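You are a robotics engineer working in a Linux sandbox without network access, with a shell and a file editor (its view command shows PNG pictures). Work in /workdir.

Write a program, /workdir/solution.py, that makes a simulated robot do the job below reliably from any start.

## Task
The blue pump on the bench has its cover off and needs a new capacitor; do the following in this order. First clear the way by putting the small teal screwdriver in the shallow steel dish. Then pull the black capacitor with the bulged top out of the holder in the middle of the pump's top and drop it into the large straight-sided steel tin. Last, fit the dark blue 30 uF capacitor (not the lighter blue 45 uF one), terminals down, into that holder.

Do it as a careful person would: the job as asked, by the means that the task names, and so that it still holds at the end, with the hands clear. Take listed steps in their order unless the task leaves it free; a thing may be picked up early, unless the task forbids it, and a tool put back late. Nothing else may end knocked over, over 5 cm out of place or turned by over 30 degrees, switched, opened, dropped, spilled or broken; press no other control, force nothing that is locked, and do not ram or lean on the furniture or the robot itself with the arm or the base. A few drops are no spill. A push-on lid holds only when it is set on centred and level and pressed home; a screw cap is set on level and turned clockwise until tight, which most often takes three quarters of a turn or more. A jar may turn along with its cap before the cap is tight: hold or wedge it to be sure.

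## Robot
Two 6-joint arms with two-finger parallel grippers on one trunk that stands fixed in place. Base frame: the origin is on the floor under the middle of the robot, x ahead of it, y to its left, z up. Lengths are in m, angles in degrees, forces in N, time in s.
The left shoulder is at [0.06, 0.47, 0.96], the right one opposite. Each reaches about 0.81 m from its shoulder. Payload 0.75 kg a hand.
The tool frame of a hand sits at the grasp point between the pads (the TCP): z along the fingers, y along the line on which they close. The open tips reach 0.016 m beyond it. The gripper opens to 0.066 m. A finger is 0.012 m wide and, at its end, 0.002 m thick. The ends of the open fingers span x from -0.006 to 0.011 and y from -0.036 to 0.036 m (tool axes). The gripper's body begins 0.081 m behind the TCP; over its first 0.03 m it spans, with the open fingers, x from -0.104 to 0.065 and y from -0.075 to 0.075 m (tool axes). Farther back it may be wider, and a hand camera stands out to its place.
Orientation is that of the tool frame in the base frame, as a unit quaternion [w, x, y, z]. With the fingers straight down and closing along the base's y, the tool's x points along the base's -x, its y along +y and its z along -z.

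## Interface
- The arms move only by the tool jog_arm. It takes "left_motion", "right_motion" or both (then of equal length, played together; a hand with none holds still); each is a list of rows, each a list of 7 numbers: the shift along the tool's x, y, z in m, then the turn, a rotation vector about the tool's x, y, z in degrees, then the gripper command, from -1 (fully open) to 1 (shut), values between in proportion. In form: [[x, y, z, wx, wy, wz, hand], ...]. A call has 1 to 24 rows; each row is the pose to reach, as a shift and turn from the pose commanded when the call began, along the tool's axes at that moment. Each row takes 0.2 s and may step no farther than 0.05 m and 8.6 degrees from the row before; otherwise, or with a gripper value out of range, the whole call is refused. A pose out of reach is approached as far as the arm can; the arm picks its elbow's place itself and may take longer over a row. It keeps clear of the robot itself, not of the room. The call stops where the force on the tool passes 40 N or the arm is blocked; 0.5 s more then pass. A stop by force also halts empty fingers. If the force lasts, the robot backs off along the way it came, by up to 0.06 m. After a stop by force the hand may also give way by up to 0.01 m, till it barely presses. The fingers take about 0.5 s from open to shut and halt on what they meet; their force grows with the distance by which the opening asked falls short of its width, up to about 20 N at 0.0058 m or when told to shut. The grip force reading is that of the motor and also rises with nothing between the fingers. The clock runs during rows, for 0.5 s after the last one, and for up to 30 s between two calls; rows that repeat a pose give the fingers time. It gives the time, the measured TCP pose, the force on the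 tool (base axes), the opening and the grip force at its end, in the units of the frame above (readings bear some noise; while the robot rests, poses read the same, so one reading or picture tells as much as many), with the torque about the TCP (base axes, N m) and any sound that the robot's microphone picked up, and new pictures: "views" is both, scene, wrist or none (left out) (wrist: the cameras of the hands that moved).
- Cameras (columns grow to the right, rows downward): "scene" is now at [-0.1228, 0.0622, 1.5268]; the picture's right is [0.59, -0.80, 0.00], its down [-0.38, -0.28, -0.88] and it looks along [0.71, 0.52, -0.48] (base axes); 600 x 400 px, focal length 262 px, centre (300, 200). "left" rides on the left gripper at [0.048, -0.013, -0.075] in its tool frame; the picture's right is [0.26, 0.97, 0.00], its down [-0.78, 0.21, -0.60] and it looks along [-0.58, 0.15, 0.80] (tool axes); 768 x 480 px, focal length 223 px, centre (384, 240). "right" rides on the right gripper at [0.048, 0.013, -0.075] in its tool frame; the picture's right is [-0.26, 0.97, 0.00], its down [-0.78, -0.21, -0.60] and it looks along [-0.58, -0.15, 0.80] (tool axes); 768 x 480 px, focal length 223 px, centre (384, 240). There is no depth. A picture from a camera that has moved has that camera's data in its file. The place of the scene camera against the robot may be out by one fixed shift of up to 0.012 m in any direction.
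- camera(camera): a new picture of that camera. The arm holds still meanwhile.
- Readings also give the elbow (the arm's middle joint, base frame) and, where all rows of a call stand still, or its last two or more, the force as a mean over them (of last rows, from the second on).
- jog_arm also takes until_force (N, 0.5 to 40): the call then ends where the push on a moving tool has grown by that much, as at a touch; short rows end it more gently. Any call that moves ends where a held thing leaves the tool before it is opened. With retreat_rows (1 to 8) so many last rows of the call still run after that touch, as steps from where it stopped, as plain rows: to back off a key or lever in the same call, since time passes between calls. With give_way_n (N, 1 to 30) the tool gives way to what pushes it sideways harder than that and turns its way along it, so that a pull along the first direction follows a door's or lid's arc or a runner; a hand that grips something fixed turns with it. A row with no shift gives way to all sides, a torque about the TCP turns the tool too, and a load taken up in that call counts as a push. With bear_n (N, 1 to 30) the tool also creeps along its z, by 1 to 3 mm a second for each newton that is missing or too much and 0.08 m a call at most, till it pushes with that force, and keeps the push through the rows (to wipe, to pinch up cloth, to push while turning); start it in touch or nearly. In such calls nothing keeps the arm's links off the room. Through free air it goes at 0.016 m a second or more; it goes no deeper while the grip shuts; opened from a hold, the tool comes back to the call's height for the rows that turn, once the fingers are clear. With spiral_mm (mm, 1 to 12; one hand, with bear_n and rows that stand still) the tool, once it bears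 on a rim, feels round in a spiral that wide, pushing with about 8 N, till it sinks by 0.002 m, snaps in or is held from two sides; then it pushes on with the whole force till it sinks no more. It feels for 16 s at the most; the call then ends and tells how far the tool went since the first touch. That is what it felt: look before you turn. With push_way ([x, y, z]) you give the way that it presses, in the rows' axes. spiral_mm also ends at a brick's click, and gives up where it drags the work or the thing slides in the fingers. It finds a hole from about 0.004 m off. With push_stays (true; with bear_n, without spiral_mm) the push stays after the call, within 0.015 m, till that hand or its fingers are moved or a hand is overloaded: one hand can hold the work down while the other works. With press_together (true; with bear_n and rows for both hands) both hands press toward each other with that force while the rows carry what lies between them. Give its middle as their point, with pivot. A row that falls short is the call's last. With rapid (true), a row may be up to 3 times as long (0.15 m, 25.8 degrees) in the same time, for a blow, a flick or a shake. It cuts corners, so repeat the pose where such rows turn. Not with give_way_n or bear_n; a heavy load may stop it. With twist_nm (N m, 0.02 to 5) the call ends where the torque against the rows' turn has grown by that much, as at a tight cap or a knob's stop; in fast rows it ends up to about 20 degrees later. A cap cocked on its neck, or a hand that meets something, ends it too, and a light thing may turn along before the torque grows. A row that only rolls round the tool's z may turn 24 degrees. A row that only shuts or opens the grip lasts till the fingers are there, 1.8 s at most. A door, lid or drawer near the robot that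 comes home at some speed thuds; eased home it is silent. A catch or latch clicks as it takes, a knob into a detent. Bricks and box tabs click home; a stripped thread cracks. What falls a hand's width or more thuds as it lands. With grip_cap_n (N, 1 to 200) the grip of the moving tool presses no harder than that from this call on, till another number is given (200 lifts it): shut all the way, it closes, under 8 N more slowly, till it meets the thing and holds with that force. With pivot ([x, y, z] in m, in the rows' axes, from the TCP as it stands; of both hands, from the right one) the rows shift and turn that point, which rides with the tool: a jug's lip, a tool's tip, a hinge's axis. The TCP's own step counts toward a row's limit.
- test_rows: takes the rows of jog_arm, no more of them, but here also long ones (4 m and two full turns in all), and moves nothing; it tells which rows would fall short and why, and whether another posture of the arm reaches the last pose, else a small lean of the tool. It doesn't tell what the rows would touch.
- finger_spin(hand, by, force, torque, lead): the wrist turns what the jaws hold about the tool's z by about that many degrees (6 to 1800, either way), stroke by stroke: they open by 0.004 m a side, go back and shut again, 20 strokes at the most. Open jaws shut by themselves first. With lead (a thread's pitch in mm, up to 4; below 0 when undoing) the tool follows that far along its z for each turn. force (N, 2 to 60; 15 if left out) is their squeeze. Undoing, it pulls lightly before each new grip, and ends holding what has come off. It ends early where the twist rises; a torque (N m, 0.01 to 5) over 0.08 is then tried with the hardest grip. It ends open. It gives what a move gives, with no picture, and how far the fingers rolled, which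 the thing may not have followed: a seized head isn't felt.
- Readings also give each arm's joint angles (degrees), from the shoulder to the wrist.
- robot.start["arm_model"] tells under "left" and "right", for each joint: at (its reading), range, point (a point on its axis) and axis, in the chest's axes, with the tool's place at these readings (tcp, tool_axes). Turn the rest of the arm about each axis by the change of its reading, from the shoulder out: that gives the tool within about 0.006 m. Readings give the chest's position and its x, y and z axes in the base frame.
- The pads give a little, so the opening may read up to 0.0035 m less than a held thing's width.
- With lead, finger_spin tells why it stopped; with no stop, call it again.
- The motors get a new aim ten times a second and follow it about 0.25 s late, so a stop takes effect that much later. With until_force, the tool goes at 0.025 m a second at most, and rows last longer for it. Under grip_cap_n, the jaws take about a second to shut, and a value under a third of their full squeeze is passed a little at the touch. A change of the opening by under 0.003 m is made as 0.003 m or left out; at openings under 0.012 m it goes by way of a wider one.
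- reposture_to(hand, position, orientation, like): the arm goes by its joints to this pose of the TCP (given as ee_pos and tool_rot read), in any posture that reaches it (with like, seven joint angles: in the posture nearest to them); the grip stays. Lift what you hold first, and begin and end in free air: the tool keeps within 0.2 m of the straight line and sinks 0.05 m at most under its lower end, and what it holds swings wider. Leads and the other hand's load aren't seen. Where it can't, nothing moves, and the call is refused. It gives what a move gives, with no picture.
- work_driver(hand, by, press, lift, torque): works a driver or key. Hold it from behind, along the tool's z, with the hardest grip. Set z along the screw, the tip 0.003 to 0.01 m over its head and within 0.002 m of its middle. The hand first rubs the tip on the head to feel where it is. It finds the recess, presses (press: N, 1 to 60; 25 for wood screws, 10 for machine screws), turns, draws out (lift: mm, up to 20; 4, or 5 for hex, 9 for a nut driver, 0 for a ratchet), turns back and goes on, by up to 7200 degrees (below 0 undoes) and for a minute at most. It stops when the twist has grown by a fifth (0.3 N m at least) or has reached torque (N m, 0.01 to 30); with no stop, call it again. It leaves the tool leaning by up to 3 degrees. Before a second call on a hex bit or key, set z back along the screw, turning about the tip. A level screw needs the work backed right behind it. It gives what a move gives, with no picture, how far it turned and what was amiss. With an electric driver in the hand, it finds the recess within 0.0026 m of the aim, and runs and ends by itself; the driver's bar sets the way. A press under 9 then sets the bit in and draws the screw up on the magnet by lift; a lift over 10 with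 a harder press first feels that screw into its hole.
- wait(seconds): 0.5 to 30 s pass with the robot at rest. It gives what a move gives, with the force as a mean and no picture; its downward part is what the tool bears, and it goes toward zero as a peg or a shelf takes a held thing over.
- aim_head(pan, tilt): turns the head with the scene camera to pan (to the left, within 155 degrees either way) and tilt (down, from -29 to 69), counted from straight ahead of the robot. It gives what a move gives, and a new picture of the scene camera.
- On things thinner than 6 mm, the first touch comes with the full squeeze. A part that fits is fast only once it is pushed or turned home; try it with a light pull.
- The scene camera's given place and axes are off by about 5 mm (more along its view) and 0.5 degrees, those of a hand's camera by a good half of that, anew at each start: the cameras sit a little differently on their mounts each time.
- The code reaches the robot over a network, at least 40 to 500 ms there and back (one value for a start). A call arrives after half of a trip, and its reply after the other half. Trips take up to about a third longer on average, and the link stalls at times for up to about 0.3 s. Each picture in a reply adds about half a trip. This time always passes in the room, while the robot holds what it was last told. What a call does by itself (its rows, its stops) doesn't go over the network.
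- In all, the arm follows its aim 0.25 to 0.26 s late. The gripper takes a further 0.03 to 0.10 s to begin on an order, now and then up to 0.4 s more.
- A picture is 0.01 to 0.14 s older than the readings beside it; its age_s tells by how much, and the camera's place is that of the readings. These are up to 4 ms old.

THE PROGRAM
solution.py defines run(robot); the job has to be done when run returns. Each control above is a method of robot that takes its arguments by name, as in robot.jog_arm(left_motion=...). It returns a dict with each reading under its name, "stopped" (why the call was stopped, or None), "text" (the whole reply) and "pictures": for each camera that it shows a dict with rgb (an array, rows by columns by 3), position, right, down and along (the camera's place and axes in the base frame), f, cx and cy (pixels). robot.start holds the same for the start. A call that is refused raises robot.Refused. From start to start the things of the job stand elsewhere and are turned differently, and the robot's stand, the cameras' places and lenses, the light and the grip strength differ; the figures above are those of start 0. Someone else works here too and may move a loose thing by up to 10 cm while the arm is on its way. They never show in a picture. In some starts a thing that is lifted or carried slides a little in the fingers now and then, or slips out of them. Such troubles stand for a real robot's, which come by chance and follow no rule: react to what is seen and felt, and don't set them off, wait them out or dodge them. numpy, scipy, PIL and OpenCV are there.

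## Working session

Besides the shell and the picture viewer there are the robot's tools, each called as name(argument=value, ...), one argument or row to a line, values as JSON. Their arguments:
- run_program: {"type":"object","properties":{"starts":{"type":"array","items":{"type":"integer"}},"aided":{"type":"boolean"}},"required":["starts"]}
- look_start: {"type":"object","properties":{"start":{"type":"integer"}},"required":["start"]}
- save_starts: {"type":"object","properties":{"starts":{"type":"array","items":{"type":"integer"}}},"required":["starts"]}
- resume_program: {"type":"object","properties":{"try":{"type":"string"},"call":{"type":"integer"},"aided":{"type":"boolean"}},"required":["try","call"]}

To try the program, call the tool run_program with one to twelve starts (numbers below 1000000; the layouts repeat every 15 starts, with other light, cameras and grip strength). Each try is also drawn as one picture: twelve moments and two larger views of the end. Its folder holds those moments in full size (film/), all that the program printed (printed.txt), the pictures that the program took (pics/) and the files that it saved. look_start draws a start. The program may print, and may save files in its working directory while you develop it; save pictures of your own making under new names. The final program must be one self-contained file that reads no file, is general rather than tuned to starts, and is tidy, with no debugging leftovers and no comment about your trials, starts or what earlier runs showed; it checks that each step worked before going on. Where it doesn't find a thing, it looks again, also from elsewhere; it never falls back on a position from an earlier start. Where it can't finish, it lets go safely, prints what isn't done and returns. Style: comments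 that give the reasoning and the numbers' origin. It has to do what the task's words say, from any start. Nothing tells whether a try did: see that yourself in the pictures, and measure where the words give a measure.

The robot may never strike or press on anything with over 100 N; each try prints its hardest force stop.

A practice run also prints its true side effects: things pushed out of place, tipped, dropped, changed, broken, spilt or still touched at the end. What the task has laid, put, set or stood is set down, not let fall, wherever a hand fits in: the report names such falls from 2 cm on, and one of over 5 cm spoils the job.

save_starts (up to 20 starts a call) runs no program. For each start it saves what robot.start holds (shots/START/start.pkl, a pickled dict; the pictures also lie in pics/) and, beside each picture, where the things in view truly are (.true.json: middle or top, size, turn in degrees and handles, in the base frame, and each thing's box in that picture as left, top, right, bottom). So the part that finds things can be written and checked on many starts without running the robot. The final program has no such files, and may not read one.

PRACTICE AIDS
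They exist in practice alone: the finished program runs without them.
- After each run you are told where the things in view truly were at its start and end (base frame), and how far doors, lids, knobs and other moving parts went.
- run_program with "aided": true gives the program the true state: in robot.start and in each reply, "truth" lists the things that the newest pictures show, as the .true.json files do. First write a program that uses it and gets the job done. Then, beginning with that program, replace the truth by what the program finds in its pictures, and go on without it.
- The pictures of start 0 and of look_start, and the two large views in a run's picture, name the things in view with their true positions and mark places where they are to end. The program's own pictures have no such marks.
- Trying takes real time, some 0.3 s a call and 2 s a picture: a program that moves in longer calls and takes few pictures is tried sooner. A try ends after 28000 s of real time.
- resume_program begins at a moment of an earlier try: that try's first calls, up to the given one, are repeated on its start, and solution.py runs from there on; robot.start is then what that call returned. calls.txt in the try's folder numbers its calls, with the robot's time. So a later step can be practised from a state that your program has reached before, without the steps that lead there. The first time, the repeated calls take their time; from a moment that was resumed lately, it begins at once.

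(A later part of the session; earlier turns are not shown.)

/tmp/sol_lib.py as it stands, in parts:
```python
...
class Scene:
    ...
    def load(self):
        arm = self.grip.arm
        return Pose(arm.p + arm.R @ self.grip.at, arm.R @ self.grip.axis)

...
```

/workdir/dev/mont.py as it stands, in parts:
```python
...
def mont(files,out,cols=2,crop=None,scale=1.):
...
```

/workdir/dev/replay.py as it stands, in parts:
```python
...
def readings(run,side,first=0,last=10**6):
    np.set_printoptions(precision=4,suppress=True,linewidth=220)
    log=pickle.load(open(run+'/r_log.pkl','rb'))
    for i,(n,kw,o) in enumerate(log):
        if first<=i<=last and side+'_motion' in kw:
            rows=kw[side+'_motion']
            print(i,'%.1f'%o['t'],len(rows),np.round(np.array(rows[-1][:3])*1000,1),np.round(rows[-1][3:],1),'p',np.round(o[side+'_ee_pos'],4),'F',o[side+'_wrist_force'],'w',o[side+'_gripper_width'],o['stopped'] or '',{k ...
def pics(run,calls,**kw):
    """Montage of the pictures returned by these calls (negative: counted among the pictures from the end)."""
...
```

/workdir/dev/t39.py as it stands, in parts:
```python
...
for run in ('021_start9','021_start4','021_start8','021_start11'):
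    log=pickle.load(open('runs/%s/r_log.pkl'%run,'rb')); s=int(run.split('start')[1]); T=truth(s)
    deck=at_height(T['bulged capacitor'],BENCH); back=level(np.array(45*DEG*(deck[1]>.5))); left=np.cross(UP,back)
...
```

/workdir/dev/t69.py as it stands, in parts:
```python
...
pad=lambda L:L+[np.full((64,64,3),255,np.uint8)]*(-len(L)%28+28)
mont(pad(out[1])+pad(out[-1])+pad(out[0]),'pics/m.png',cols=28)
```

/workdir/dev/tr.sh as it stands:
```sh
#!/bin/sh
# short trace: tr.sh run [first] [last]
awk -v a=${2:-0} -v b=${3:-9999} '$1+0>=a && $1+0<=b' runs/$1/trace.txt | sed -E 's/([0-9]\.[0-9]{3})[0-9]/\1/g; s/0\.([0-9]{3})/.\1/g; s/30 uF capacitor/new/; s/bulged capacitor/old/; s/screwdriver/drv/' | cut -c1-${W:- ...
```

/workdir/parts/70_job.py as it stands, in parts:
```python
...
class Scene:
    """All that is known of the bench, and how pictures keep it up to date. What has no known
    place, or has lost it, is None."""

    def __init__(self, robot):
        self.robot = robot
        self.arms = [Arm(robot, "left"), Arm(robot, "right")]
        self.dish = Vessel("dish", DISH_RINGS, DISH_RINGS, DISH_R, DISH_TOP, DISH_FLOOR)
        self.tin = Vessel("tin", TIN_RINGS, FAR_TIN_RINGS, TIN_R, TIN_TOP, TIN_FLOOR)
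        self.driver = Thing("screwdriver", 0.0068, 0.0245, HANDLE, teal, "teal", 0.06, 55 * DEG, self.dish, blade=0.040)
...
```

run_program(
  starts=[11,1,7,14,10,6],
  aided=true,
)

```text
start 11: the program ran to its end; ended at 355 s after 149 calls; force stops 0; side effects: none; picture: runs/030_start11/film.png
truly, at the start (base frame, m): small screwdriver middle [0.392, 0.705, 1.1], turned -135.0 degrees; nut dish middle [0.45, 0.559, 0.801], turned -144.0 degrees; bulged capacitor middle [0.389, 0.771, 1.094], turned 175.0 degrees; scrap tin middle [0.559, 0.373, 0.825], turned -20.0 degrees; new dark blue thirty microfarad capacitor middle [0.593, 0.651, 0.822], turned 101.0 degrees; blue submersible pump middle [0.363, 0.8, 0.947], turned 135.0 degrees
truly, at the end (base frame, m): small screwdriver middle [0.451, 0.56, 0.801], turned -123.0 degrees; nut dish middle [0.45, 0.559, 0.801], turned -144.0 degrees; bulged capacitor middle [0.58, 0.361, 0.832], turned 32.0 degrees; scrap tin middle [0.561, 0.372, 0.825], turned -20.0 degrees; new dark blue thirty microfarad capacitor middle [0.388, 0.771, 1.091], turned -99.0 degrees; blue submersible pump middle [0.363, 0.8, 0.947], turned 135.0 degrees
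truly, parts that move: vice jaw slides from 0 (shut) to 80 (open) mm: 0 at the start, 0 to 0 on the way, 0 at the end; blue pump impeller turns from 0 (shut) to 360 (open) degrees: 0 at the start, 0 to 0 on the way, 0 at the end; inner race of the new bearing turns from 0 (shut) to 360 (open) degrees: -0 at the start, -0 to -0 on the way, -0 at the end
FAULTS [(2, 0.383)]
Trying again, as the left arm was stopped in row 3 (left hand): the held thing left the tool; the commanded pose is now the measured one.
Trying again, as the left arm was stopped: FAULT.
All three steps are done.

start 1: the program ran to its end; ended at 603 s after 224 calls; force stops 0; side effects: none; picture: runs/030_start1/film.png
truly, at the start (base frame, m): small screwdriver middle [0.475, 0.021, 1.1], turned 180.0 degrees; nut dish middle [0.379, -0.133, 0.801], turned 3.0 degrees; bulged capacitor middle [0.52, 0.07, 1.094], turned 130.0 degrees; scrap tin middle [0.406, -0.333, 0.825], turned -50.0 degrees; new dark blue thirty microfarad capacitor middle [0.556, -0.172, 0.822], turned 130.0 degrees; vice jaw middle [0.42, -0.705, 0.85], slid to 0.0 (shut 0.0, open 0.08); blue pump cord middle [0.569, 0.25, 0.897]
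truly, at the end (base frame, m): small screwdriver middle [0.345, -0.153, 0.801], turned 121.0 degrees; nut dish middle [0.378, -0.134, 0.801], turned 2.0 degrees; bulged capacitor middle [0.406, -0.334, 0.829], turned 93.0 degrees; scrap tin middle [0.406, -0.333, 0.825], turned -50.0 degrees; new dark blue thirty microfarad capacitor middle [0.521, 0.069, 1.091], turned -125.0 degrees; blue pump cord middle [0.569, 0.25, 0.897]; vice jaw middle [0.42, -0.705, 0.85], slid to 0.0 (shut 0.0, open 0.08)
truly, parts that move: vice jaw slides from 0 (shut) to 80 (open) mm: 0 at the start, 0 to 0 on the way, 0 at the end; blue pump impeller turns from 0 (shut) to 360 (open) degrees: 0 at the start, 0 to 0 on the way, -0 at the end; orange breaker lever turns from -32 (shut) to 32 (open) degrees: -32 at the start, -32 to -32 on the way, -32 at the end; inner race of the new bearing turns from 0 (shut) to 360 (open) degrees: -0 at the start, -0 to -0 on the way, -0 at the end
FAULTS [(2, 0.32)]
Trying again, as the right arm was stopped: FAULT.
Trying again, as the 30 uF capacitor has moved.
Trying again, as the dish is not where it was.
Trying again, as the 30 uF capacitor has moved.
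All three steps are done.

start 7: the program ran to its end; ended at 268 s after 142 calls; force stops 0; side effects: none; picture: runs/030_start7/film.png
truly, at the start (base frame, m): small screwdriver middle [0.392, 0.705, 1.1], turned -135.0 degrees; nut dish middle [0.428, 0.541, 0.801], turned 135.0 degrees; bulged capacitor middle [0.389, 0.771, 1.094], turned 175.0 degrees; scrap tin middle [0.604, 0.417, 0.825], turned -47.0 degrees; new dark blue thirty microfarad capacitor middle [0.576, 0.675, 0.822], turned -158.0 degrees; blue submersible pump middle [0.363, 0.8, 0.947], turned 135.0 degrees
truly, at the end (base frame, m): small screwdriver middle [0.422, 0.538, 0.801], turned -79.0 degrees; nut dish middle [0.428, 0.541, 0.801], turned 135.0 degrees; bulged capacitor middle [0.605, 0.414, 0.829], turned -4.0 degrees; scrap tin middle [0.604, 0.417, 0.825], turned -47.0 degrees; new dark blue thirty microfarad capacitor middle [0.388, 0.772, 1.091], turned 171.0 degrees; blue submersible pump middle [0.363, 0.8, 0.947], turned 135.0 degrees
truly, parts that move: blue pump impeller turns from 0 (shut) to 360 (open) degrees: 0 at the start, 0 to 0 on the way, 0 at the end; vice jaw slides from 0 (shut) to 80 (open) mm: 0 at the start, 0 to 0 on the way, 0 at the end; inner race of the new bearing turns from 0 (shut) to 360 (open) degrees: -0 at the start, -0 to -0 on the way, -0 at the end
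FAULTS [(2, 0.381)]
Trying again, as the left arm was stopped: FAULT.
All three steps are done.

start 14: the program ran to its end; ended at 1063 s after 399 calls; force stops 0; side effects: none; picture: runs/030_start14/film.png
truly, at the start (base frame, m): small screwdriver middle [0.525, -0.029, 1.1], turned 180.0 degrees; nut dish middle [0.444, -0.159, 0.801], turned 179.0 degrees; bulged capacitor middle [0.57, 0.02, 1.094], turned 130.0 degrees; scrap tin middle [0.458, -0.349, 0.825], turned 105.0 degrees; new dark blue thirty microfarad capacitor middle [0.586, -0.268, 0.822], turned -76.0 degrees
truly, at the end (base frame, m): small screwdriver middle [0.773, -0.021, 0.787], turned 118.0 degrees; nut dish middle [0.444, -0.159, 0.801], turned 179.0 degrees; bulged capacitor middle [0.57, 0.02, 1.094], turned 130.0 degrees; scrap tin middle [0.458, -0.349, 0.825], turned 105.0 degrees; new dark blue thirty microfarad capacitor middle [0.586, -0.268, 0.822], turned -76.0 degrees; blue pump plug middle [0.506, 0.4, 0.95], turned 90.0 degrees; oil jug middle [0.552, 0.5, 0.838], turned 90.0 degrees
truly, parts that move: blue pump impeller turns from 0 (shut) to 360 (open) degrees: 0 at the start, 0 to 0 on the way, -0 at the end; orange breaker lever turns from -32 (shut) to 32 (open) degrees: -32 at the start, -32 to -32 on the way, -32 at the end; vice jaw slides from 0 (shut) to 80 (open) mm: 0 at the start, 0 to 0 on the way, 0 at the end; vice screw bar turns from 0 (shut) to 200 (open) degrees: -0 at the start, -0 to -0 on the way, -0 at the end; inner race of the new bearing turns from 0 (shut) to 360 (open) degrees: -0 at the start, -0 to -0 on the way, -0 at the end
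FAULTS [(2, 0.182)]
Trying again, as the dish is not where it was.
Trying again, as the dish is not where it was.
Trying again, as the search did not find the dish.
Trying again, as the right arm was stopped in row 4 (right hand): the held thing left the tool; the commanded pose is now the measured one.
Trying again, as the fingers have missed the screwdriver.
Trying again, as the fingers have missed the screwdriver.
Trying again, as the fingers have missed the screwdriver.
Trying again, as the fingers have missed the screwdriver.
Trying again, as the fingers have missed the screwdriver.
Trying again, as the fingers have missed the screwdriver.
Trying again, as the fingers have missed the screwdriver.
Trying again, as the fingers have missed the screwdriver.
Trying again, as the fingers have missed the screwdriver.
Trying again, as the fingers have missed the screwdriver.
Trying again, as the screwdriver is not where it was.
Trying again, as no way is found to move the screwdriver.
Trying again, as the search did not find the screwdriver.
Trying again, as the search did not find the screwdriver.
Not done: put the screwdriver in the dish; drop the bulged capacitor into the tin; fit the 30 uF capacitor.

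start 10: the program ran to its end; ended at 562 s after 240 calls; force stops 0; side effects: none; picture: runs/030_start10/film.png
truly, at the start (base frame, m): small screwdriver middle [0.463, 0.775, 1.1], turned -135.0 degrees; nut dish middle [0.522, 0.632, 0.801], turned -49.0 degrees; bulged capacitor middle [0.46, 0.841, 1.094], turned 175.0 degrees; scrap tin middle [0.647, 0.5, 0.825], turned -162.0 degrees; new dark blue thirty microfarad capacitor middle [0.712, 0.759, 0.822], turned -161.0 degrees; blue submersible pump middle [0.433, 0.87, 0.947], turned 135.0 degrees; blue pump cord middle [0.367, 1.003, 0.897]
truly, at the end (base frame, m): nut dish middle [0.522, 0.632, 0.801], turned -49.0 degrees; scrap tin middle [0.647, 0.5, 0.825], turned -162.0 degrees; new dark blue thirty microfarad capacitor middle [0.712, 0.759, 0.822], turned -161.0 degrees
truly, parts that move: blue pump impeller turns from 0 (shut) to 360 (open) degrees: 0 at the start, 0 to 0 on the way, 0 at the end; vice jaw slides from 0 (shut) to 80 (open) mm: 0 at the start, 0 to 0 on the way, 0 at the end; vice screw bar turns from 0 (shut) to 200 (open) degrees: -0 at the start, -0 to -0 on the way, -0 at the end
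FAULTS [(2, 0.345)]
Trying again, as the dish is not where it was.
Trying again, as the dish is not where it was.
Trying again, as the left arm was stopped in row 3 (left hand): the held thing left the tool; the commanded pose is now the measured one.
Trying again, as no way is found to move the screwdriver.
Trying again, as no way is found to move the screwdriver.
Trying again, as no way is found to move the screwdriver.
Trying again, as the search did not find the screwdriver.
Trying again, as the search did not find the screwdriver.
Trying again, as the search did not find the screwdriver.
Not done: put the screwdriver in the dish; drop the bulged capacitor into the tin; fit the 30 uF capacitor.

start 6: the program ran to its end; ended at 989 s after 423 calls; force stops 3, the hardest at 40 N; side effects: none; picture: runs/030_start6/film.png
truly, at the start (base frame, m): small screwdriver middle [0.525, 0.171, 1.1], turned 180.0 degrees; nut dish middle [0.459, 0.029, 0.801], turned -93.0 degrees; bulged capacitor middle [0.57, 0.22, 1.094], turned 130.0 degrees; scrap tin middle [0.419, -0.146, 0.825], turned 70.0 degrees; new dark blue thirty microfarad capacitor middle [0.608, 0.075, 0.822], turned -82.0 degrees; vice jaw middle [0.47, -0.555, 0.85], slid to 0.0 (shut 0.0, open 0.08); vice screw bar middle [0.47, -0.63, 0.826], turned to -0.0 degrees (shut 0.0, open 200.0); blue pump cord middle [0.619, 0.4, 0.897]; blue submersible pump middle [0.572, 0.259, 0.947], turned 90.0 degrees
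truly, at the end (base frame, m): small screwdriver middle [0.458, 0.027, 0.801], turned 167.0 degrees; nut dish middle [0.459, 0.029, 0.801], turned -93.0 degrees; bulged capacitor middle [0.418, -0.148, 0.829], turned 87.0 degrees; scrap tin middle [0.419, -0.146, 0.825], turned 70.0 degrees; new dark blue thirty microfarad capacitor middle [0.633, 0.094, 0.8], turned 89.0 degrees; blue pump plug middle [0.506, 0.6, 0.95], turned 90.0 degrees; vice jaw middle [0.47, -0.555, 0.85], slid to 0.0 (shut 0.0, open 0.08); blue pump cord middle [0.619, 0.4, 0.897]; blue submersible pump middle [0.572, 0.259, 0.947], turned 90.0 degrees; vice screw bar middle [0.47, -0.63, 0.826], turned to -0.0 degrees (shut 0.0, open 200.0)
truly, parts that move: vice jaw slides from 0 (shut) to 80 (open) mm: 0 at the start, 0 to 0 on the way, 0 at the end; vice screw bar turns from 0 (shut) to 200 (open) degrees: -0 at the start, -0 to -0 on the way, -0 at the end; blue pump impeller turns from 0 (shut) to 360 (open) degrees: 0 at the start, 0 to 0 on the way, 0 at the end; inner race of the new bearing turns from 0 (shut) to 360 (open) degrees: -0 at the start, -0 to -0 on the way, -0 at the end
FAULTS [(2, 0.342)]
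Trying again, as the left arm was stopped in row 18 (left hand): the force on the tool passed its limit at 40 N (the readings are from after the stop); the commanded pose is now the measured one.
Trying again, as the left arm was stopped in row 3 (left hand): the force on the tool passed its limit at 40 N (the readings are from after the stop); the commanded pose is now the measured one.
Trying again, as the 30 uF capacitor has moved.
Trying again, as the right arm was stopped in row 3 (right hand): the held thing left the tool; the commanded pose is now the measured one.
Trying again, as no way is found to move the 30 uF capacitor.
Trying again, as no way is found to move the 30 uF capacitor.
Trying again, as no way is found to move the 30 uF capacitor.
Trying again, as no way is found to move the 30 uF capacitor.
Trying again, as the search did not find the 30 uF capacitor.
Trying again, as no way is found to move the 30 uF capacitor.
Trying again, as no way is found to move the 30 uF capacitor.
Trying again, as no way is found to move the 30 uF capacitor.
Trying again, as no way is found to move the 30 uF capacitor.
Trying again, as no way is found to move the 30 uF capacitor.
Trying again, as no way is found to move the 30 uF capacitor.
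Trying again, as the search did not find the 30 uF capacitor.
Not done: fit the 30 uF capacitor.
```

```bash
cd /workdir && W=150 dev/tr.sh 030_start14 0 75 | cut -c1-150 | grep -v "((" ; echo; W=150 dev/tr.sh 030_start10 0 60 | grep -v "(("
```

```text
1 pump (0.80 [.550 .020 1.093] [.000 .000 1.000])
2 survey dish (0.63 [.456 -.166 .812] [.000 .000 1.000])
2 survey tin (0.69 [.449 -.347 .880] [.000 .000 1.000])
5 deck 0.72 [.568 .027 1.088] [.011 -.000 .999] [.000 .000 .000 .000 .000 .000]
5 drv 4 (0.86 [.545 -.020 1.099] [1.000 .000 .000])
5 plan 4.32 3.22 1.10 right 124.00 0.00  True [.456 -.166 .792] 0.00 -48.00
9 deck 0.75 [.579 .019 1.103] [-.086 .080 .993] [.000 .000 .000 .000 .000 .000]
9 drv 4 (0.85 [.538 -.015 1.099] [1.000 .000 .000])
9 plan 4.09 2.98 1.11 right 124.00 0.00  True [.456 -.166 .792] 0.00 -48.00
11 deck 0.88 [.561 .035 1.095] [-.008 .002 1.000] [-0.0 -0.2 -0.4 5.0 0.5 2.4]
11 drv 2 (0.87 [.537 -.011 1.099] [1.000 .000 .000])
13 deck 0.83 [.562 .037 1.093] [-.008 -.001 1.000] [-0.1 0.2 -0.4 4.9 0.2 2.7]
13 drv 3 (0.88 [.536 -.009 1.099] [1.000 .000 .000])
19 slid 0.00
19 plan 1.25 None 1.25 right 124.00 0.00  True [.456 -.166 .792] 0.00 -48.00
22 dish 0.21 0.24 [.457 -.168 .820]
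22 dish 0.21 0.24 [.457 -.168 .820]
22 trouble the dish is not where it was
24 survey dish (0.59 [.457 -.165 .812] [.000 .000 1.000])
24 plan 1.20 None 1.20 right 124.00 0.00  True [.457 -.165 .792] 0.00 -48.00
26 dish 0.18 0.20 [.459 -.165 .816]
26 dish 0.19 0.26 [.382 -.235 .836]
26 trouble the dish is not where it was
28 survey dish (0.30 [.225 -.491 .832] [.000 .000 1.000])
34 deck 0.79 [.550 .035 1.092] [-.010 .010 .999] [-0.1 0.2 -0.5 5.5 0.1 2.0]
34 survey dish (0.33 [.655 .529 .822] [.000 .000 1.000])
39 deck 0.75 [.559 .040 1.093] [.004 .014 .999] [-0.2 -0.0 0.2 5.4 -0.9 2.2]
39 survey dish (0.30 [.672 .521 .812] [.000 .000 1.000])
45 deck 0.24 [.551 .039 1.091] [.001 .000 1.000] [-0.3 0.0 0.2 5.4 -1.0 2.4]
45 deck 0.30 [.544 .143 1.085] [.019 -.001 .999] [-0.3 0.0 0.2 5.4 -1.0 2.4]
45 survey dish (0.22 [.652 .529 .812] [.000 .000 1.000])
52 survey dish (0.23 [.641 .373 .822] [.000 .000 1.000])
57 survey dish (0.27 [.753 .231 .832] [.000 .000 1.000])
64 survey dish (0.24 [.608 .145 .812] [.000 .000 1.000])
66 survey dish (0.33 [.427 -.125 .812] [.000 .000 1.000])
72 survey dish (0.29 [.794 -.447 .812] [.000 .000 1.000])
cpu 227

2 pump (0.75 [.420 .840 1.093] [.000 .000 1.000])
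3 survey dish (0.57 [.525 .656 .822] [.000 .000 1.000])
3 survey tin (0.50 [.638 .502 .880] [.000 .000 1.000])
5 deck 0.73 [.452 .846 1.097] [.032 -.060 .997] [.000 .000 .000 .000 .000 .000]
5 drv 2 (0.90 [.478 .776 1.099] [.743 .669 .000])
5 plan 1.71 1.29 0.42 left 148.00 0.00  True [.525 .656 .792] 0.00 54.00
7 deck 0.86 [.462 .829 1.093] [.004 -.007 1.000] [0.0 -0.1 -0.2 -3.2 1.0 -1.2]
7 drv 2 (0.90 [.479 .776 1.099] [.743 .669 .000])
7 plan 1.81 1.45 0.36 left 144.00 0.00  True [.525 .656 .792] 0.00 60.00
10 deck 0.90 [.462 .830 1.093] [-.001 .008 1.000] [0.0 -0.0 -0.3 -3.4 1.0 -1.3]
10 drv 2 (0.89 [.478 .779 1.099] [.743 .669 .000])
12 deck 0.92 [.461 .832 1.093] [-.005 .009 .999] [0.0 0.0 -0.1 -3.1 0.8 -1.6]
12 drv 2 (0.91 [.476 .781 1.099] [.694 .719 .000])
17 slid 0.00
17 plan 0.48 None 0.48 left 144.00 0.00  True [.525 .656 .792] 0.00 60.00
21 dish 0.19 0.37 [.537 .630 .837]
21 dish 0.20 0.26 [.608 .776 .850]
21 trouble the dish is not where it was
23 survey dish (0.61 [.534 .661 .812] [.000 .000 1.000])
23 plan 0.45 None 0.45 left 144.00 0.00  True [.534 .661 .792] 0.00 54.00
25 dish 0.15 0.31 [.508 .705 .793]
25 dish 0.20 0.24 [.606 .766 .843]
25 trouble the dish is not where it was
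27 survey dish (0.28 [.750 .275 .812] [.000 .000 1.000])
30 deck 0.87 [.459 .829 1.095] [-.009 -.032 .999] [0.0 0.1 -0.0 -2.7 0.8 -2.0]
30 survey dish (0.35 [.516 .612 .812] [.000 .000 1.000])
35 trouble the left arm was stopped in row 3 (left hand): the held thing left the tool; the commanded pose is now the measured one
41 deck 0.78 [.451 .834 1.087] [.005 .001 1.000] [0.1 -0.1 0.2 -1.8 1.8 -3.7]
41 survey dish (0.30 [.175 1.240 .812] [.000 .000 1.000])
41 drv ()
41 drv 0 None
41 drv ()
41 drv 0 None
43 survey dish (0.32 [.641 1.042 .812] [.000 .000 1.000])
45 deck 0.81 [.451 .839 1.091] [-.003 -.008 1.000] [0.1 0.3 -0.4 -0.4 1.9 -5.7]
45 survey dish (0.36 [.534 .924 .812] [.000 .000 1.000])
45 drv ()
45 drv 0 None
45 drv 2 (0.51 [.790 .828 .786] [.207 .978 .000])
50 deck 0.73 [.453 .834 1.089] [.007 .014 .999] [0.1 0.2 -0.5 -0.6 1.9 -5.2]
50 survey dish (0.39 [.523 .612 .812] [.000 .000 1.000])
50 drv 1 (0.12 [.380 .870 1.099] [.997 -.069 .000])
50 drv 2 (0.52 [.801 .805 .786] [.069 .997 .000])
55 deck 0.84 [.456 .837 1.094] [-.015 -.021 .999] [0.1 0.5 -1.0 -1.5 1.4 -3.8]
55 drv 1 (0.05 [.376 .877 1.099] [-.207 .978 .000])
55 drv ()
55 drv 0 None
58 drv ()
58 drv 0 None
cpu 94
```

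```bash
cd /workdir && python3 - <<'EOF'
from dev.replay import *
ims=[]
for run,calls in (('030_start14',(22,26,24,66)),('030_start10',(21,25,23,30))):
    log=pickle.load(open('runs/%s/r_log.pkl'%run,'rb'))
    for c in calls:
        a=np.array(list(log[c][2]['pictures'].values())[0]['rgb']).copy(); cv2.putText(a,run[4:]+' %d'%c,(4,18),0,.6,(0,255,0),2); ims.append(cv2.resize(a,(576,360)))
mont(ims[:2]+ims[4:6]+ims[2:4]+ims[6:],'pics/m.png',cols=3)
EOF
```

```text
(no output)
```

View /workdir/pics/m.png

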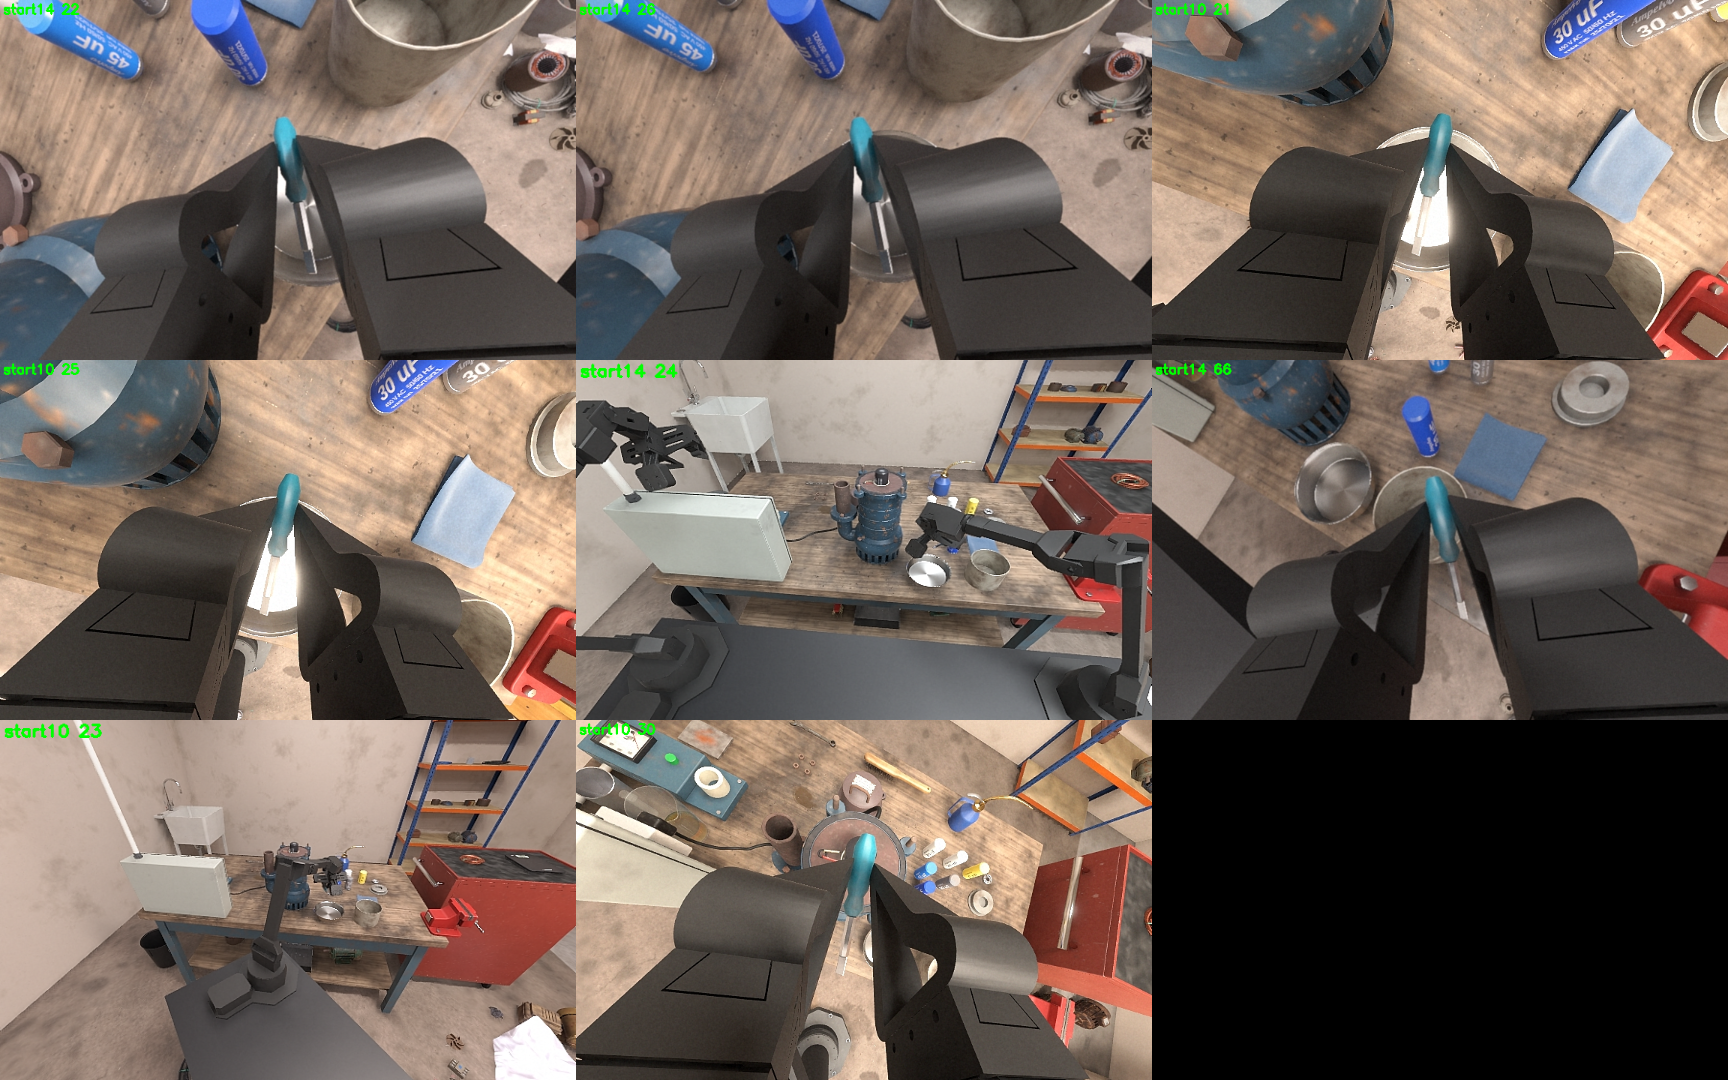

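```bash
cd /workdir && for r in runs/02[0-9]_* runs/03*; do [ -f $r/trace.txt ] && echo "$(basename $r | sed 's/_start/\//') $(awk '($2=="dish"||$2=="tin"){printf "%s%.2f ", substr($2,1,1), $4} ($2=="trouble" && ($4=="dish"||$4=="tin")){printf "! "}' $r/trace.txt | sed 's/0\././g' | cut -c1-75)"; done | paste - - | column -t -s$'\t'
```

```text
bash: column: command not found
```

```bash
cd /workdir && for r in runs/02[0-9]_* runs/03*; do [ -f $r/trace.txt ] && echo "$(basename $r | sed 's/_start/\//') $(awk '($2=="dish"||$2=="tin"){printf "%s%.2f ", substr($2,1,1), $4} ($2=="trouble" && ($4=="dish"||$4=="tin")){printf "! "}' $r/trace.txt | sed 's/0\././g' | cut -c1-55)"; done | paste - - 
```

```text
020/0 	020/10 d.87 d.77 d.73 t1.00 t.95 t1.00 
020/12 d.69 d.76 d.68 t.96 t.95 t.96 	020/14 d.59 d.72 d.69 t1.00 t1.00 t1.00 
020/3 d.69 d.67 d.71 t1.00 t1.00 t1.00 	020/5 d.81 d.81 d.72 t1.00 t1.00 t1.00 
021/0 d.81 d.81 d.72 t1.00 t1.00 t1.00 	021/10 d.24 ! d.28 ! 
021/11 d.92 d.85 d.78 t1.00 t1.00 t1.00 	021/12 d.79 d.70 d.69 t.94 t1.00 t.97 
021/13 d.25 ! d.73 d.70 d.75 t.96 t1.00 t1.00 ! 	021/4 d.67 d.73 d.76 t1.00 t.90 t1.00 
021/8 	021/9 d.93 d.69 d.76 
022/10 d.89 d.83 d.72 t1.00 t1.00 t1.00 	022/13 d.92 d.82 d.70 t1.00 t1.00 t1.00 
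022/14 	022/4 d.69 d.75 d.73 t1.00 t1.00 t1.00 
022/8 d.72 d.72 d.77 t.93 t1.00 t1.00 	022/9 d.82 d.60 d.78 t.90 t.95 t1.00 
023/1 d.71 d.66 d.69 	023/14 
023/4 d.81 d.67 d.78 	023/8 d.70 d.66 d.77 
024/0 d.80 d.78 d.70 	024/6 d.92 d.65 d.72 
024/7 d.74 d.71 d.78 	024/9 d.97 d.82 d.75 t.94 t1.00 t1.00 
025/10 d.89 d.90 d.70 d.68 t.00 t.00 t.00 t.47 t.96 	025/13 d.29 d.24 ! d.86 d.71 d.76 d.76 t.00 t.00 t.00 t.00 t1.
025/6 d.92 d.75 d.67 d.67 t.00 t.58 t.33 t.99 t1.00 t.00 t.59	025/7 d.92 d.78 d.77 d.80 t.00 t.64 t.00 t.47 t.24 t.94 t1.00
026/0 d.82 d.78 d.76 d.75 t1.00 t1.00 t1.00 t1.00 t1.00 t1.00	026/1 d.70 d.75 d.69 d.70 t.93 t1.00 t.95 t.96 t1.00 t1.00 t.
026/10 d.31 d.31 ! d.94 d.88 d.75 d.75 t1.00 t1.00 t.86 t1.00 	026/12 d.79 d.76 d.70 d.71 t.88 
026/3 d.87 d.70 d.68 d.68 t.94 	026/6 d.79 d.66 d.73 d.73 t1.00 d.61 d.67 d.60 t1.00 t1.00 t1
027/0 d.87 d.78 d.74 d.73 t.97 t1.00 t1.00 t1.00 	027/1 d.76 d.79 d.69 d.70 t1.00 t1.00 t1.00 t1.00 
027/12 d.77 d.70 d.69 d.69 t.93 d.77 d.70 d.66 d.74 t1.00 d.68	027/3 d.77 d.78 d.70 d.71 t1.00 t1.00 t1.00 t1.00 t.98 t1.00 
027/6 d.63 d.75 d.66 d.66 t1.00 t.98 t1.00 t1.00 t1.00 t.99 t	028/0 d.91 d.80 d.76 d.76 t1.00 t1.00 t1.00 t1.00 
028/2 d.81 d.76 d.72 d.73 t1.00 t1.00 t1.00 t1.00 	028/4 d.75 d.70 d.77 d.77 t1.00 t.98 t1.00 t1.00 
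028/5 d.69 d.77 d.74 d.74 t1.00 t1.00 t1.00 t1.00 	028/8 d.81 d.77 d.74 d.74 t1.00 t.94 t1.00 t1.00 
028/9 d.94 d.69 d.78 d.78 t1.00 t1.00 d.71 t.98 t1.00 t1.00 d	029/11 d.94 d.86 d.74 d.74 t1.00 t1.00 t1.00 t1.00 
029/13 d.22 d.31 ! d.87 d.76 d.77 d.78 t.96 t1.00 t1.00 t1.00 	029/2 d.79 d.73 d.70 d.70 t1.00 t1.00 t1.00 t1.00 
029/5 d.91 d.88 d.72 d.72 t1.00 t1.00 t1.00 t1.00 	029/8 d.76 d.72 d.72 d.73 t1.00 t.96 t1.00 t1.00 
029/9 d.78 d.73 d.80 d.80 t.89 t.95 t.99 t.99 	030/1 d.79 d.84 d.72 d.71 t1.00 t1.00 t1.00 t1.00 d.76 d.66 d
030/10 d.37 d.26 ! d.31 d.24 ! d.34 d.34 d.70 d.89 d.87 d.92 d	030/11 d.91 d.85 d.80 d.80 t1.00 t.96 t1.00 t1.00 
030/14 d.24 d.24 ! d.20 d.26 ! d.57 d.54 d.63 d.68 d.57 d.56 d	030/6 d.79 d.75 d.72 d.71 t1.00 t.90 t1.00 t1.00 
030/7 d.93 d.74 d.81 d.82 t1.00 t1.00 t1.00 t1.00 	
```

```bash
cd /workdir && grep "trouble\|plan" runs/030_start14/trace.txt | sed -n '8,40p' | cut -c1-130; python3 - <<'EOF'
from dev.replay import *
for run,name in (('030_start14','small screwdriver'),('030_start10','small screwdriver'),('030_start6',CAP)):
    log=pickle.load(open('runs/%s/r_log.pkl'%run,'rb')); last=None; print(run)
    for i,l in enumerate(log):
        t=[t for t in l[2].get('truth') or [] if t['name']==name]
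        if t and (last is None or np.linalg.norm(np.array(t[0]['centre'])-last)>.004): last=np.array(t[0]['centre']); print(i,t[0]['centre'],t[0]['yaw'],t[0].get('tilt'),end='; ')
    print()
EOF
grep "trouble\|plan" runs/030_start6/trace.txt | sed -n '8,34p' | cut -c1-130
```

```text
103 trouble the right arm was stopped in row 4 (right hand): the held thing left the tool; the commanded pose is now the measured 
107 plan 6.41 3.77 2.63 left -60.00 1.20  True [0.4318 -0.1350 0.7920] 0.00 -30.00
110 plan 6.63 3.90 2.73 left -60.00 1.20  True [0.4318 -0.1350 0.7920] 0.00 -66.00
118 trouble the fingers have missed the screwdriver
120 plan 6.47 3.77 2.69 left -60.00 1.20  True [0.4318 -0.1350 0.7920] 0.00 -66.00
122 plan 5.45 3.27 2.18 left -60.00 0.00  True [0.4318 -0.1350 0.7920] 0.00 -36.00
134 trouble the fingers have missed the screwdriver
136 plan 5.58 3.49 2.09 left -60.00 0.00  True [0.4318 -0.1350 0.7920] 0.00 -30.00
138 plan 5.47 3.30 2.16 left -60.00 0.00  True [0.4318 -0.1350 0.7920] 0.00 -48.00
149 trouble the fingers have missed the screwdriver
151 plan 4.98 3.08 1.91 left -60.00 0.00  True [0.4318 -0.1350 0.7920] 0.00 -48.00
153 plan 5.57 3.34 2.24 left -60.00 0.00  True [0.4318 -0.1350 0.7920] 0.00 -42.00
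161 trouble the fingers have missed the screwdriver
163 plan 5.43 3.53 1.90 left -60.00 0.00  True [0.4318 -0.1350 0.7920] 0.00 -42.00
165 plan 4.92 2.92 2.00 left -60.00 0.00  True [0.4318 -0.1350 0.7920] 0.00 -42.00
176 trouble the fingers have missed the screwdriver
178 plan 5.04 3.12 1.92 left -60.00 0.00  True [0.4318 -0.1350 0.7920] 0.00 -42.00
180 plan 5.09 3.16 1.93 left -60.00 0.00  True [0.4318 -0.1350 0.7920] 0.00 -48.00
192 trouble the fingers have missed the screwdriver
194 plan 5.15 3.23 1.93 left -60.00 0.00  True [0.4318 -0.1350 0.7920] 0.00 -42.00
196 plan 5.41 3.41 1.99 left -60.00 0.00  True [0.4318 -0.1350 0.7920] 0.00 -42.00
204 trouble the fingers have missed the screwdriver
206 plan 5.55 3.57 1.98 left -60.00 0.00  True [0.4318 -0.1350 0.7920] 0.00 -48.00
208 plan 5.03 3.15 1.88 left -60.00 0.00  True [0.4318 -0.1350 0.7920] 0.00 -42.00
216 trouble the fingers have missed the screwdriver
218 plan 5.46 3.51 1.95 left -60.00 0.00  True [0.4318 -0.1350 0.7920] 0.00 -42.00
220 plan 5.42 3.42 2.00 left -60.00 0.00  True [0.4318 -0.1350 0.7920] 0.00 -36.00
234 trouble the fingers have missed the screwdriver
236 plan 5.62 3.40 2.22 left -60.00 0.00  True [0.4318 -0.1350 0.7920] 0.00 -66.00
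238 plan 5.06 2.45 2.61 left -60.00 1.20  True [0.4318 -0.1350 0.7920] 0.00 -30.00
246 trouble the fingers have missed the screwdriver
248 plan 5.27 2.94 2.33 left -60.00 0.00  True [0.4318 -0.1350 0.7920] 0.00 -42.00
250 trouble the screwdriver is not where it was
030_start14
0 [0.525, -0.029, 1.1] 180.0 9; 18 [0.526, -0.032, 1.131] -162.0 29; 20 [0.669, -0.284, 1.125] 175.0 23; 21 [0.462, -0.181, 0.891] 132.0 29; 23 [0.46, -0.182, 0.938] 132.0 29; 25 [0.461, -0.177, 0.889] 132.0 29; 27 [0.459, -0.179, 0.934] 133.0 29; 29 [0.476, -0.142, 1.064] 145.0 11; 30 [0.506, -0.116, 1.133] 88.0 71; 31 [0.521, -0.118, 1.191] -83.0 80; 32 [0.494, -0.113, 1.282] -121.0 33; 33 [0.523, -0.065, 1.214] -121.0 32; 35 [0.532, -0.053, 1.221] -74.0 102; 36 [0.502, -0.025, 1.228] 163.0 76; 37 [0.479, -0.029, 1.211] -165.0 13; 38 [0.481, -0.034, 1.214] -149.0 32; 40 [0.505, -0.041, 1.213] 164.0 57; 41 [0.541, -0.085, 1.223] -54.0 105; 42 [0.545, -0.13, 1.233] -84.0 56; 43 [0.54, -0.136, 1.244] -100.0 43; 44 [0.551, -0.08, 1.195] -101.0 41; 46 [0.543, -0.135, 1.209] -101.0 41; 47 [0.56, -0.134, 1.134] -58.0 92; 48 [0.537, -0.124, 1.075] 133.0 75; 49 [0.497, -0.142, 1.015] -177.0 6; 50 [0.492, -0.15, 1.006] -156.0 25; 51 [0.417, -0.049, 0.958] -156.0 28; 53 [0.411, -0.106, 1.077] -155.0 29; 54 [0.442, -0.097, 1.382] 180.0 38; 55 [0.414, 0.047, 1.065] -147.0 30; 56 [0.415, 0.104, 0.949] -147.0 30; 58 [0.414, 0.045, 1.063] -147.0 30; 59 [0.435, -0.116, 1.439] -161.0 56; 60 [0.482, -0.097, 1.304] 161.0 55; 61 [0.527, -0.155, 1.162] -53.0 97; 62 [0.492, -0.239, 1.012] -86.0 62; 63 [0.461, -0.27, 0.958] -123.0 31; 65 [0.435, -0.415, 0.953] -140.0 31; 67 [0.493, -0.417, 0.948] -141.0 31; 68 [0.493, -0.432, 0.951] -57.0 68; 69 [0.481, -0.429, 0.952] 82.0 34; 70 [0.484, -0.46, 0.984] 153.0 31; 71 [0.416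, -0.46, 0.948] 154.0 31; 73 [0.474, -0.46, 0.972] 154.0 31; 74 [0.497, -0.365, 0.998] 74.0 40; 75 [0.485, -0.291, 1.025] -57.0 66; 76 [0.442, -0.205, 1.059] -110.0 35; 78 [0.465, -0.092, 0.996] -102.0 46; 80 [0.418, -0.322, 1.087] -122.0 32; 82 [0.412, -0.434, 1.12] -139.0 28; 84 [0.475, -0.436, 1.118] -139.0 28; 85 [0.488, -0.449, 1.131] -42.0 53; 86 [0.458, -0.43, 1.133] 80.0 24; 87 [0.416, -0.455, 1.127] 155.0 26; 89 [0.418, -0.456, 1.173] 155.0 27; 91 [0.491, -0.341, 1.207] 63.0 33; 92 [0.509, -0.266, 1.218] -54.0 65; 93 [0.47, -0.175, 1.22] -124.0 45; 95 [0.52, -0.132, 1.233] -36.0 75; 96 [0.51, -0.056, 1.233] 103.0 42; 97 [0.494, -0.026, 1.201] 178.0 44; 98 [0.499, -0.023, 1.199] -147.0 58; 100 [0.498, -0.084, 1.251] -147.0 57; 101 [0.507, -0.037, 1.231] 134.0 34; 102 [0.549, -0.047, 1.219] -5.0 84; 103 [0.544, -0.043, 1.1] -23.0 170; 118 [0.54, -0.049, 1.1] -34.0 171; 192 [0.536, -0.051, 1.1] -42.0 171; 234 [0.53, -0.055, 1.1] -59.0 171; 246 [0.706, -0.056, 0.787] 118.0 100; 247 [0.773, -0.021, 0.787] 118.0 148; 
030_start10
0 [0.463, 0.775, 1.1] -135.0 9; 16 [0.462, 0.774, 1.127] -123.0 29; 18 [0.507, 0.731, 1.149] -122.0 27; 19 [0.529, 0.666, 0.94] -119.0 28; 20 [0.525, 0.664, 0.878] -119.0 28; 22 [0.524, 0.666, 0.922] -119.0 28; 24 [0.536, 0.67, 0.882] -125.0 28; 26 [0.534, 0.672, 0.929] -125.0 28; 28 [0.577, 0.631, 0.963] -125.0 28; 29 [0.412, 0.778, 1.224] -122.0 30; 31 [0.444, 0.8, 1.242] -50.0 82; 32 [0.432, 0.848, 1.244] 126.0 57; 33 [0.421, 0.849, 1.228] -166.0 16; 34 [0.425, 0.847, 1.227] -152.0 28; 35 [0.379, 0.883, 1.091] -84.0 149; 
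030_start6
0 [0.608, 0.075, 0.822] -82.0 0; 72 [0.605, 0.076, 0.837] -82.0 2; 73 [0.609, 0.071, 0.854] -83.0 0; 75 [0.541, -0.09, 0.926] -112.0 9; 76 [0.649, -0.123, 0.8] 53.0 90; 113 [0.653, -0.121, 0.8] 58.0 90; 114 [0.65, -0.123, 0.814] 59.0 90; 115 [0.653, -0.122, 0.83] 57.0 90; 117 [0.633, 0.052, 0.8] -91.0 90; 118 [0.633, 0.094, 0.8] 89.0 90; 
50 plan 0.91 None 0.91 left 33.46 0.00  True [0.4207 -0.1360 0.7850] 0.03 -83.51
60 plan 3.16 2.73 0.44 left 32.00 0.00  True [0.5675 0.2312 1.0490] 0.00 -60.00
64 plan 2.29 1.98 0.31 left 36.00 0.00  True [0.5675 0.2312 1.0490] 0.00 -60.00
74 plan 0.60 None 0.60 left 35.32 0.00  True [0.5675 0.2312 1.0490] 0.00 -60.21
76 trouble the left arm was stopped in row 18 (left hand): the force on the tool passed its limit at 40 N (the readings are from a
76 plan 0.69 None 0.69 left 35.32 0.00  True [0.5675 0.2312 1.0490] 0.00 -60.21
77 trouble the left arm was stopped in row 3 (left hand): the force on the tool passed its limit at 40 N (the readings are from af
89 plan inf 1.81 0.49 right 36.00 0.00  False [0.4175 0.1712 0.7800] 0.00 48.00
93 plan inf 6.44 1.06 right 28.00 0.00  False [0.4175 0.1712 0.7800] 0.00 42.00
98 trouble the 30 uF capacitor has moved
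99 plan inf 6.80 1.94 right -32.00 1.20 tight False [0.4475 -0.2788 0.7800] 0.00 0.00
102 plan inf 6.79 1.94 right -32.00 1.20 tight False [0.4475 -0.2788 0.7800] 0.00 0.00
116 plan inf None 1.57 right -32.05 0.00  False [0.4175 -0.2788 0.7800] 0.00 1.76
117 trouble the right arm was stopped in row 3 (right hand): the held thing left the tool; the commanded pose is now the measured 
121 trouble no way is found to move the 30 uF capacitor
124 trouble no way is found to move the 30 uF capacitor
171 trouble no way is found to move the 30 uF capacitor
193 trouble no way is found to move the 30 uF capacitor
253 trouble the search did not find the 30 uF capacitor
258 trouble no way is found to move the 30 uF capacitor
261 trouble no way is found to move the 30 uF capacitor
267 trouble no way is found to move the 30 uF capacitor
273 trouble no way is found to move the 30 uF capacitor
308 trouble no way is found to move the 30 uF capacitor
361 trouble no way is found to move the 30 uF capacitor
421 trouble the search did not find the 30 uF capacitor
```

```bash
cd /workdir && W=130 dev/tr.sh 030_start14 122 149 | grep -v "(("; python3 - <<'EOF'
from dev.replay import *
readings('runs/030_start14','left',123,135)
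readings('runs/030_start6','left',73,79)
log=pickle.load(open('runs/030_start14/r_log.pkl','rb')); has=[i for i,l in enumerate(log) if l[2].get('pictures')]
pics('runs/030_start14',[c for c in has if 121<c<150][:6],cols=3,crop=(200,80,600,380))
EOF
```

```text
122 deck 0.70 [.568 .025 1.092] [.024 -.013 .999] [-.010 -.249 .179 -.511 -.402 .059]
122 drv 3 (0.86 [.522 -.032 1.099] [-.829 .559 .000])
122 plan 5.45 3.27 2.18 left -60.00 0.00  True [.431 -.135 .792] 0.00 -36.00
125 deck 0.78 [.569 .023 1.093] [.001 -.000 1.000] [-.003 -.235 .349 -.349 -.888 .043]
125 drv 3 (0.87 [.522 -.034 1.099] [-.829 .559 .000])
127 deck 0.73 [.569 .022 1.093] [-.008 .006 .999] [.000 -.211 .367 -.323 -.916 .009]
127 drv 3 (0.87 [.523 -.034 1.099] [-.829 .559 .000])
134 trouble the fingers have missed the drv
136 plan 5.58 3.49 2.09 left -60.00 0.00  True [.431 -.135 .792] 0.00 -30.00
138 deck 0.74 [.570 .025 1.091] [.019 -.012 .999] [.003 -.215 .323 -.341 -.755 .013]
138 drv 3 (0.76 [.527 -.035 1.099] [-.743 .669 .000])
138 plan 5.47 3.30 2.16 left -60.00 0.00  True [.431 -.135 .792] 0.00 -48.00
142 deck 0.72 [.570 .024 1.093] [.018 -.006 .999] [.001 -.227 .416 .150 -.943 -.519]
142 drv 4 (0.86 [.522 -.033 1.099] [-.788 .615 .000])
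146 deck 0.76 [.570 .023 1.093] [-.011 .006 .999] [.004 -.212 .528 .222 -1.169 -.484]
146 drv 3 (0.85 [.522 -.033 1.099] [-.788 .615 .000])
149 trouble the fingers have missed the drv
123 356.8 3 [-19.4   0.8  90.8] [-1.7 -1.3  0.8  0. ] p [ 0.4799 -0.0002  1.1425] F [-11.7, 14.3, -7.5] w 0.0321  
124 357.8 1 [-1.7 -2.4  3.7] [ 0.4 -0.5  0.3  0. ] p [ 0.4846 -0.0012  1.1397] F [-12.8, 16.2, -7.8] w 0.0321  
126 360.4 4 [-7.9  2.1 38.4] [-0.2  0.2 -0.   0. ] p [ 0.5063 -0.0199  1.1119] F [-13.3, 16.7, -5.5] w 0.0321  
128 362.6 2 [ 0.6  0.5 12.1] [-0.2  0.3 -0.1  0. ] p [ 0.5162 -0.0283  1.1052] F [-15.2, 17.6, -6.4] w 0.0321  
129 363.6 1 [  9.3   1.5 -15.3] [0.2 1.1 0.3 0. ] p [ 0.516  -0.0278  1.1047] F [13.2, -15.3, 4.1] w 0.0321  
130 364.6 1 [ 0.4  0.4 -2.3] [-0.   0.2 -0.2  0. ] p [ 0.5143 -0.0275  1.1039] F [18.2, -21.0, 5.7] w 0.0321  
131 365.7 1 [ 1.8 -1.2 -1.3] [-0.4  0.2 -0.4  0. ] p [ 0.5135 -0.0276  1.1034] F [16.0, -21.9, 5.8] w 0.0321  
132 366.8 1 [ 7.9 -1.3 -3.8] [-0.1  0.7 -0.1  0. ] p [ 0.514  -0.0271  1.1062] F [0.8, -1.4, -8.2] w 0.0321  
133 367.9 1 [-8.6  1.8  4.4] [ 0.2 -0.4  0.3  0. ] p [ 0.5138 -0.0263  1.1032] F [17.2, -21.1, 6.8] w 0.0321  
134 374.3 4 [0. 0. 0.] [0. 0. 0. 1.] p [ 0.5112 -0.0284  1.1035] F [7.6, -10.9, -3.1] w 0.0219  
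135 376.5 4 [0. 0. 0.] [0. 0. 0. 0.] p [ 0.511  -0.0282  1.1033] F [-3.6, 4.7, -3.6] w 0.0321  
73 120.7 2 [15.4  3.6 -6.3] [-1.3  1.2 -0.7  1. ] p [0.6029 0.0744 0.8776] F [0.4, -1.7, -9.2] w 0.0386  
75 123.9 6 [ -14.2  135.1 -132.1] [-29.5   1.5  10.    1. ] p [ 0.5351 -0.081   0.9534] F [2.1, -3.5, -6.6] w 0.0386  
76 128.4 22 [ 66.9 -47.  -28.8] [  5.3  -6.6 -76.9   1. ] p [ 0.5586 -0.0297  1.0215] F [-10.6, 14.4, -5.8] w 0.0466 stopped in row 18 (left hand): the force on the tool passed its limit at 40 N (the readings are from after the stop); the commanded pose is now the measured one 
77 129.8 7 [  59.7   99.5 -235.8] [-0.6 -0.7  1.   1. ] p [ 0.5511 -0.0193  1.049 ] F [-13.9, 18.4, -4.4] w 0.0 stopped in row 3 (left hand): the force on the tool passed its limit at 40 N (the readings are from after the stop); the commanded pose is now the measured one 
78 131.7 4 [0. 0. 0.] [ 0.   0.   0.  -0.8] p [ 0.5518 -0.0204  1.0456] F [-14.2, 17.3, -4.1] w 0.0609  
79 133.0 5 [ -2.4  12.8 -59. ] [-0.  -0.1 -0.  -0.8] p [ 0.5426 -0.0202  1.0424] F [-19.1, 24.0, -7.4] w 0.0609 stopped in row 4 (left hand): the force on the tool passed its limit at 40 N (the readings are from after the stop); the commanded pose is now the measured one 
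```

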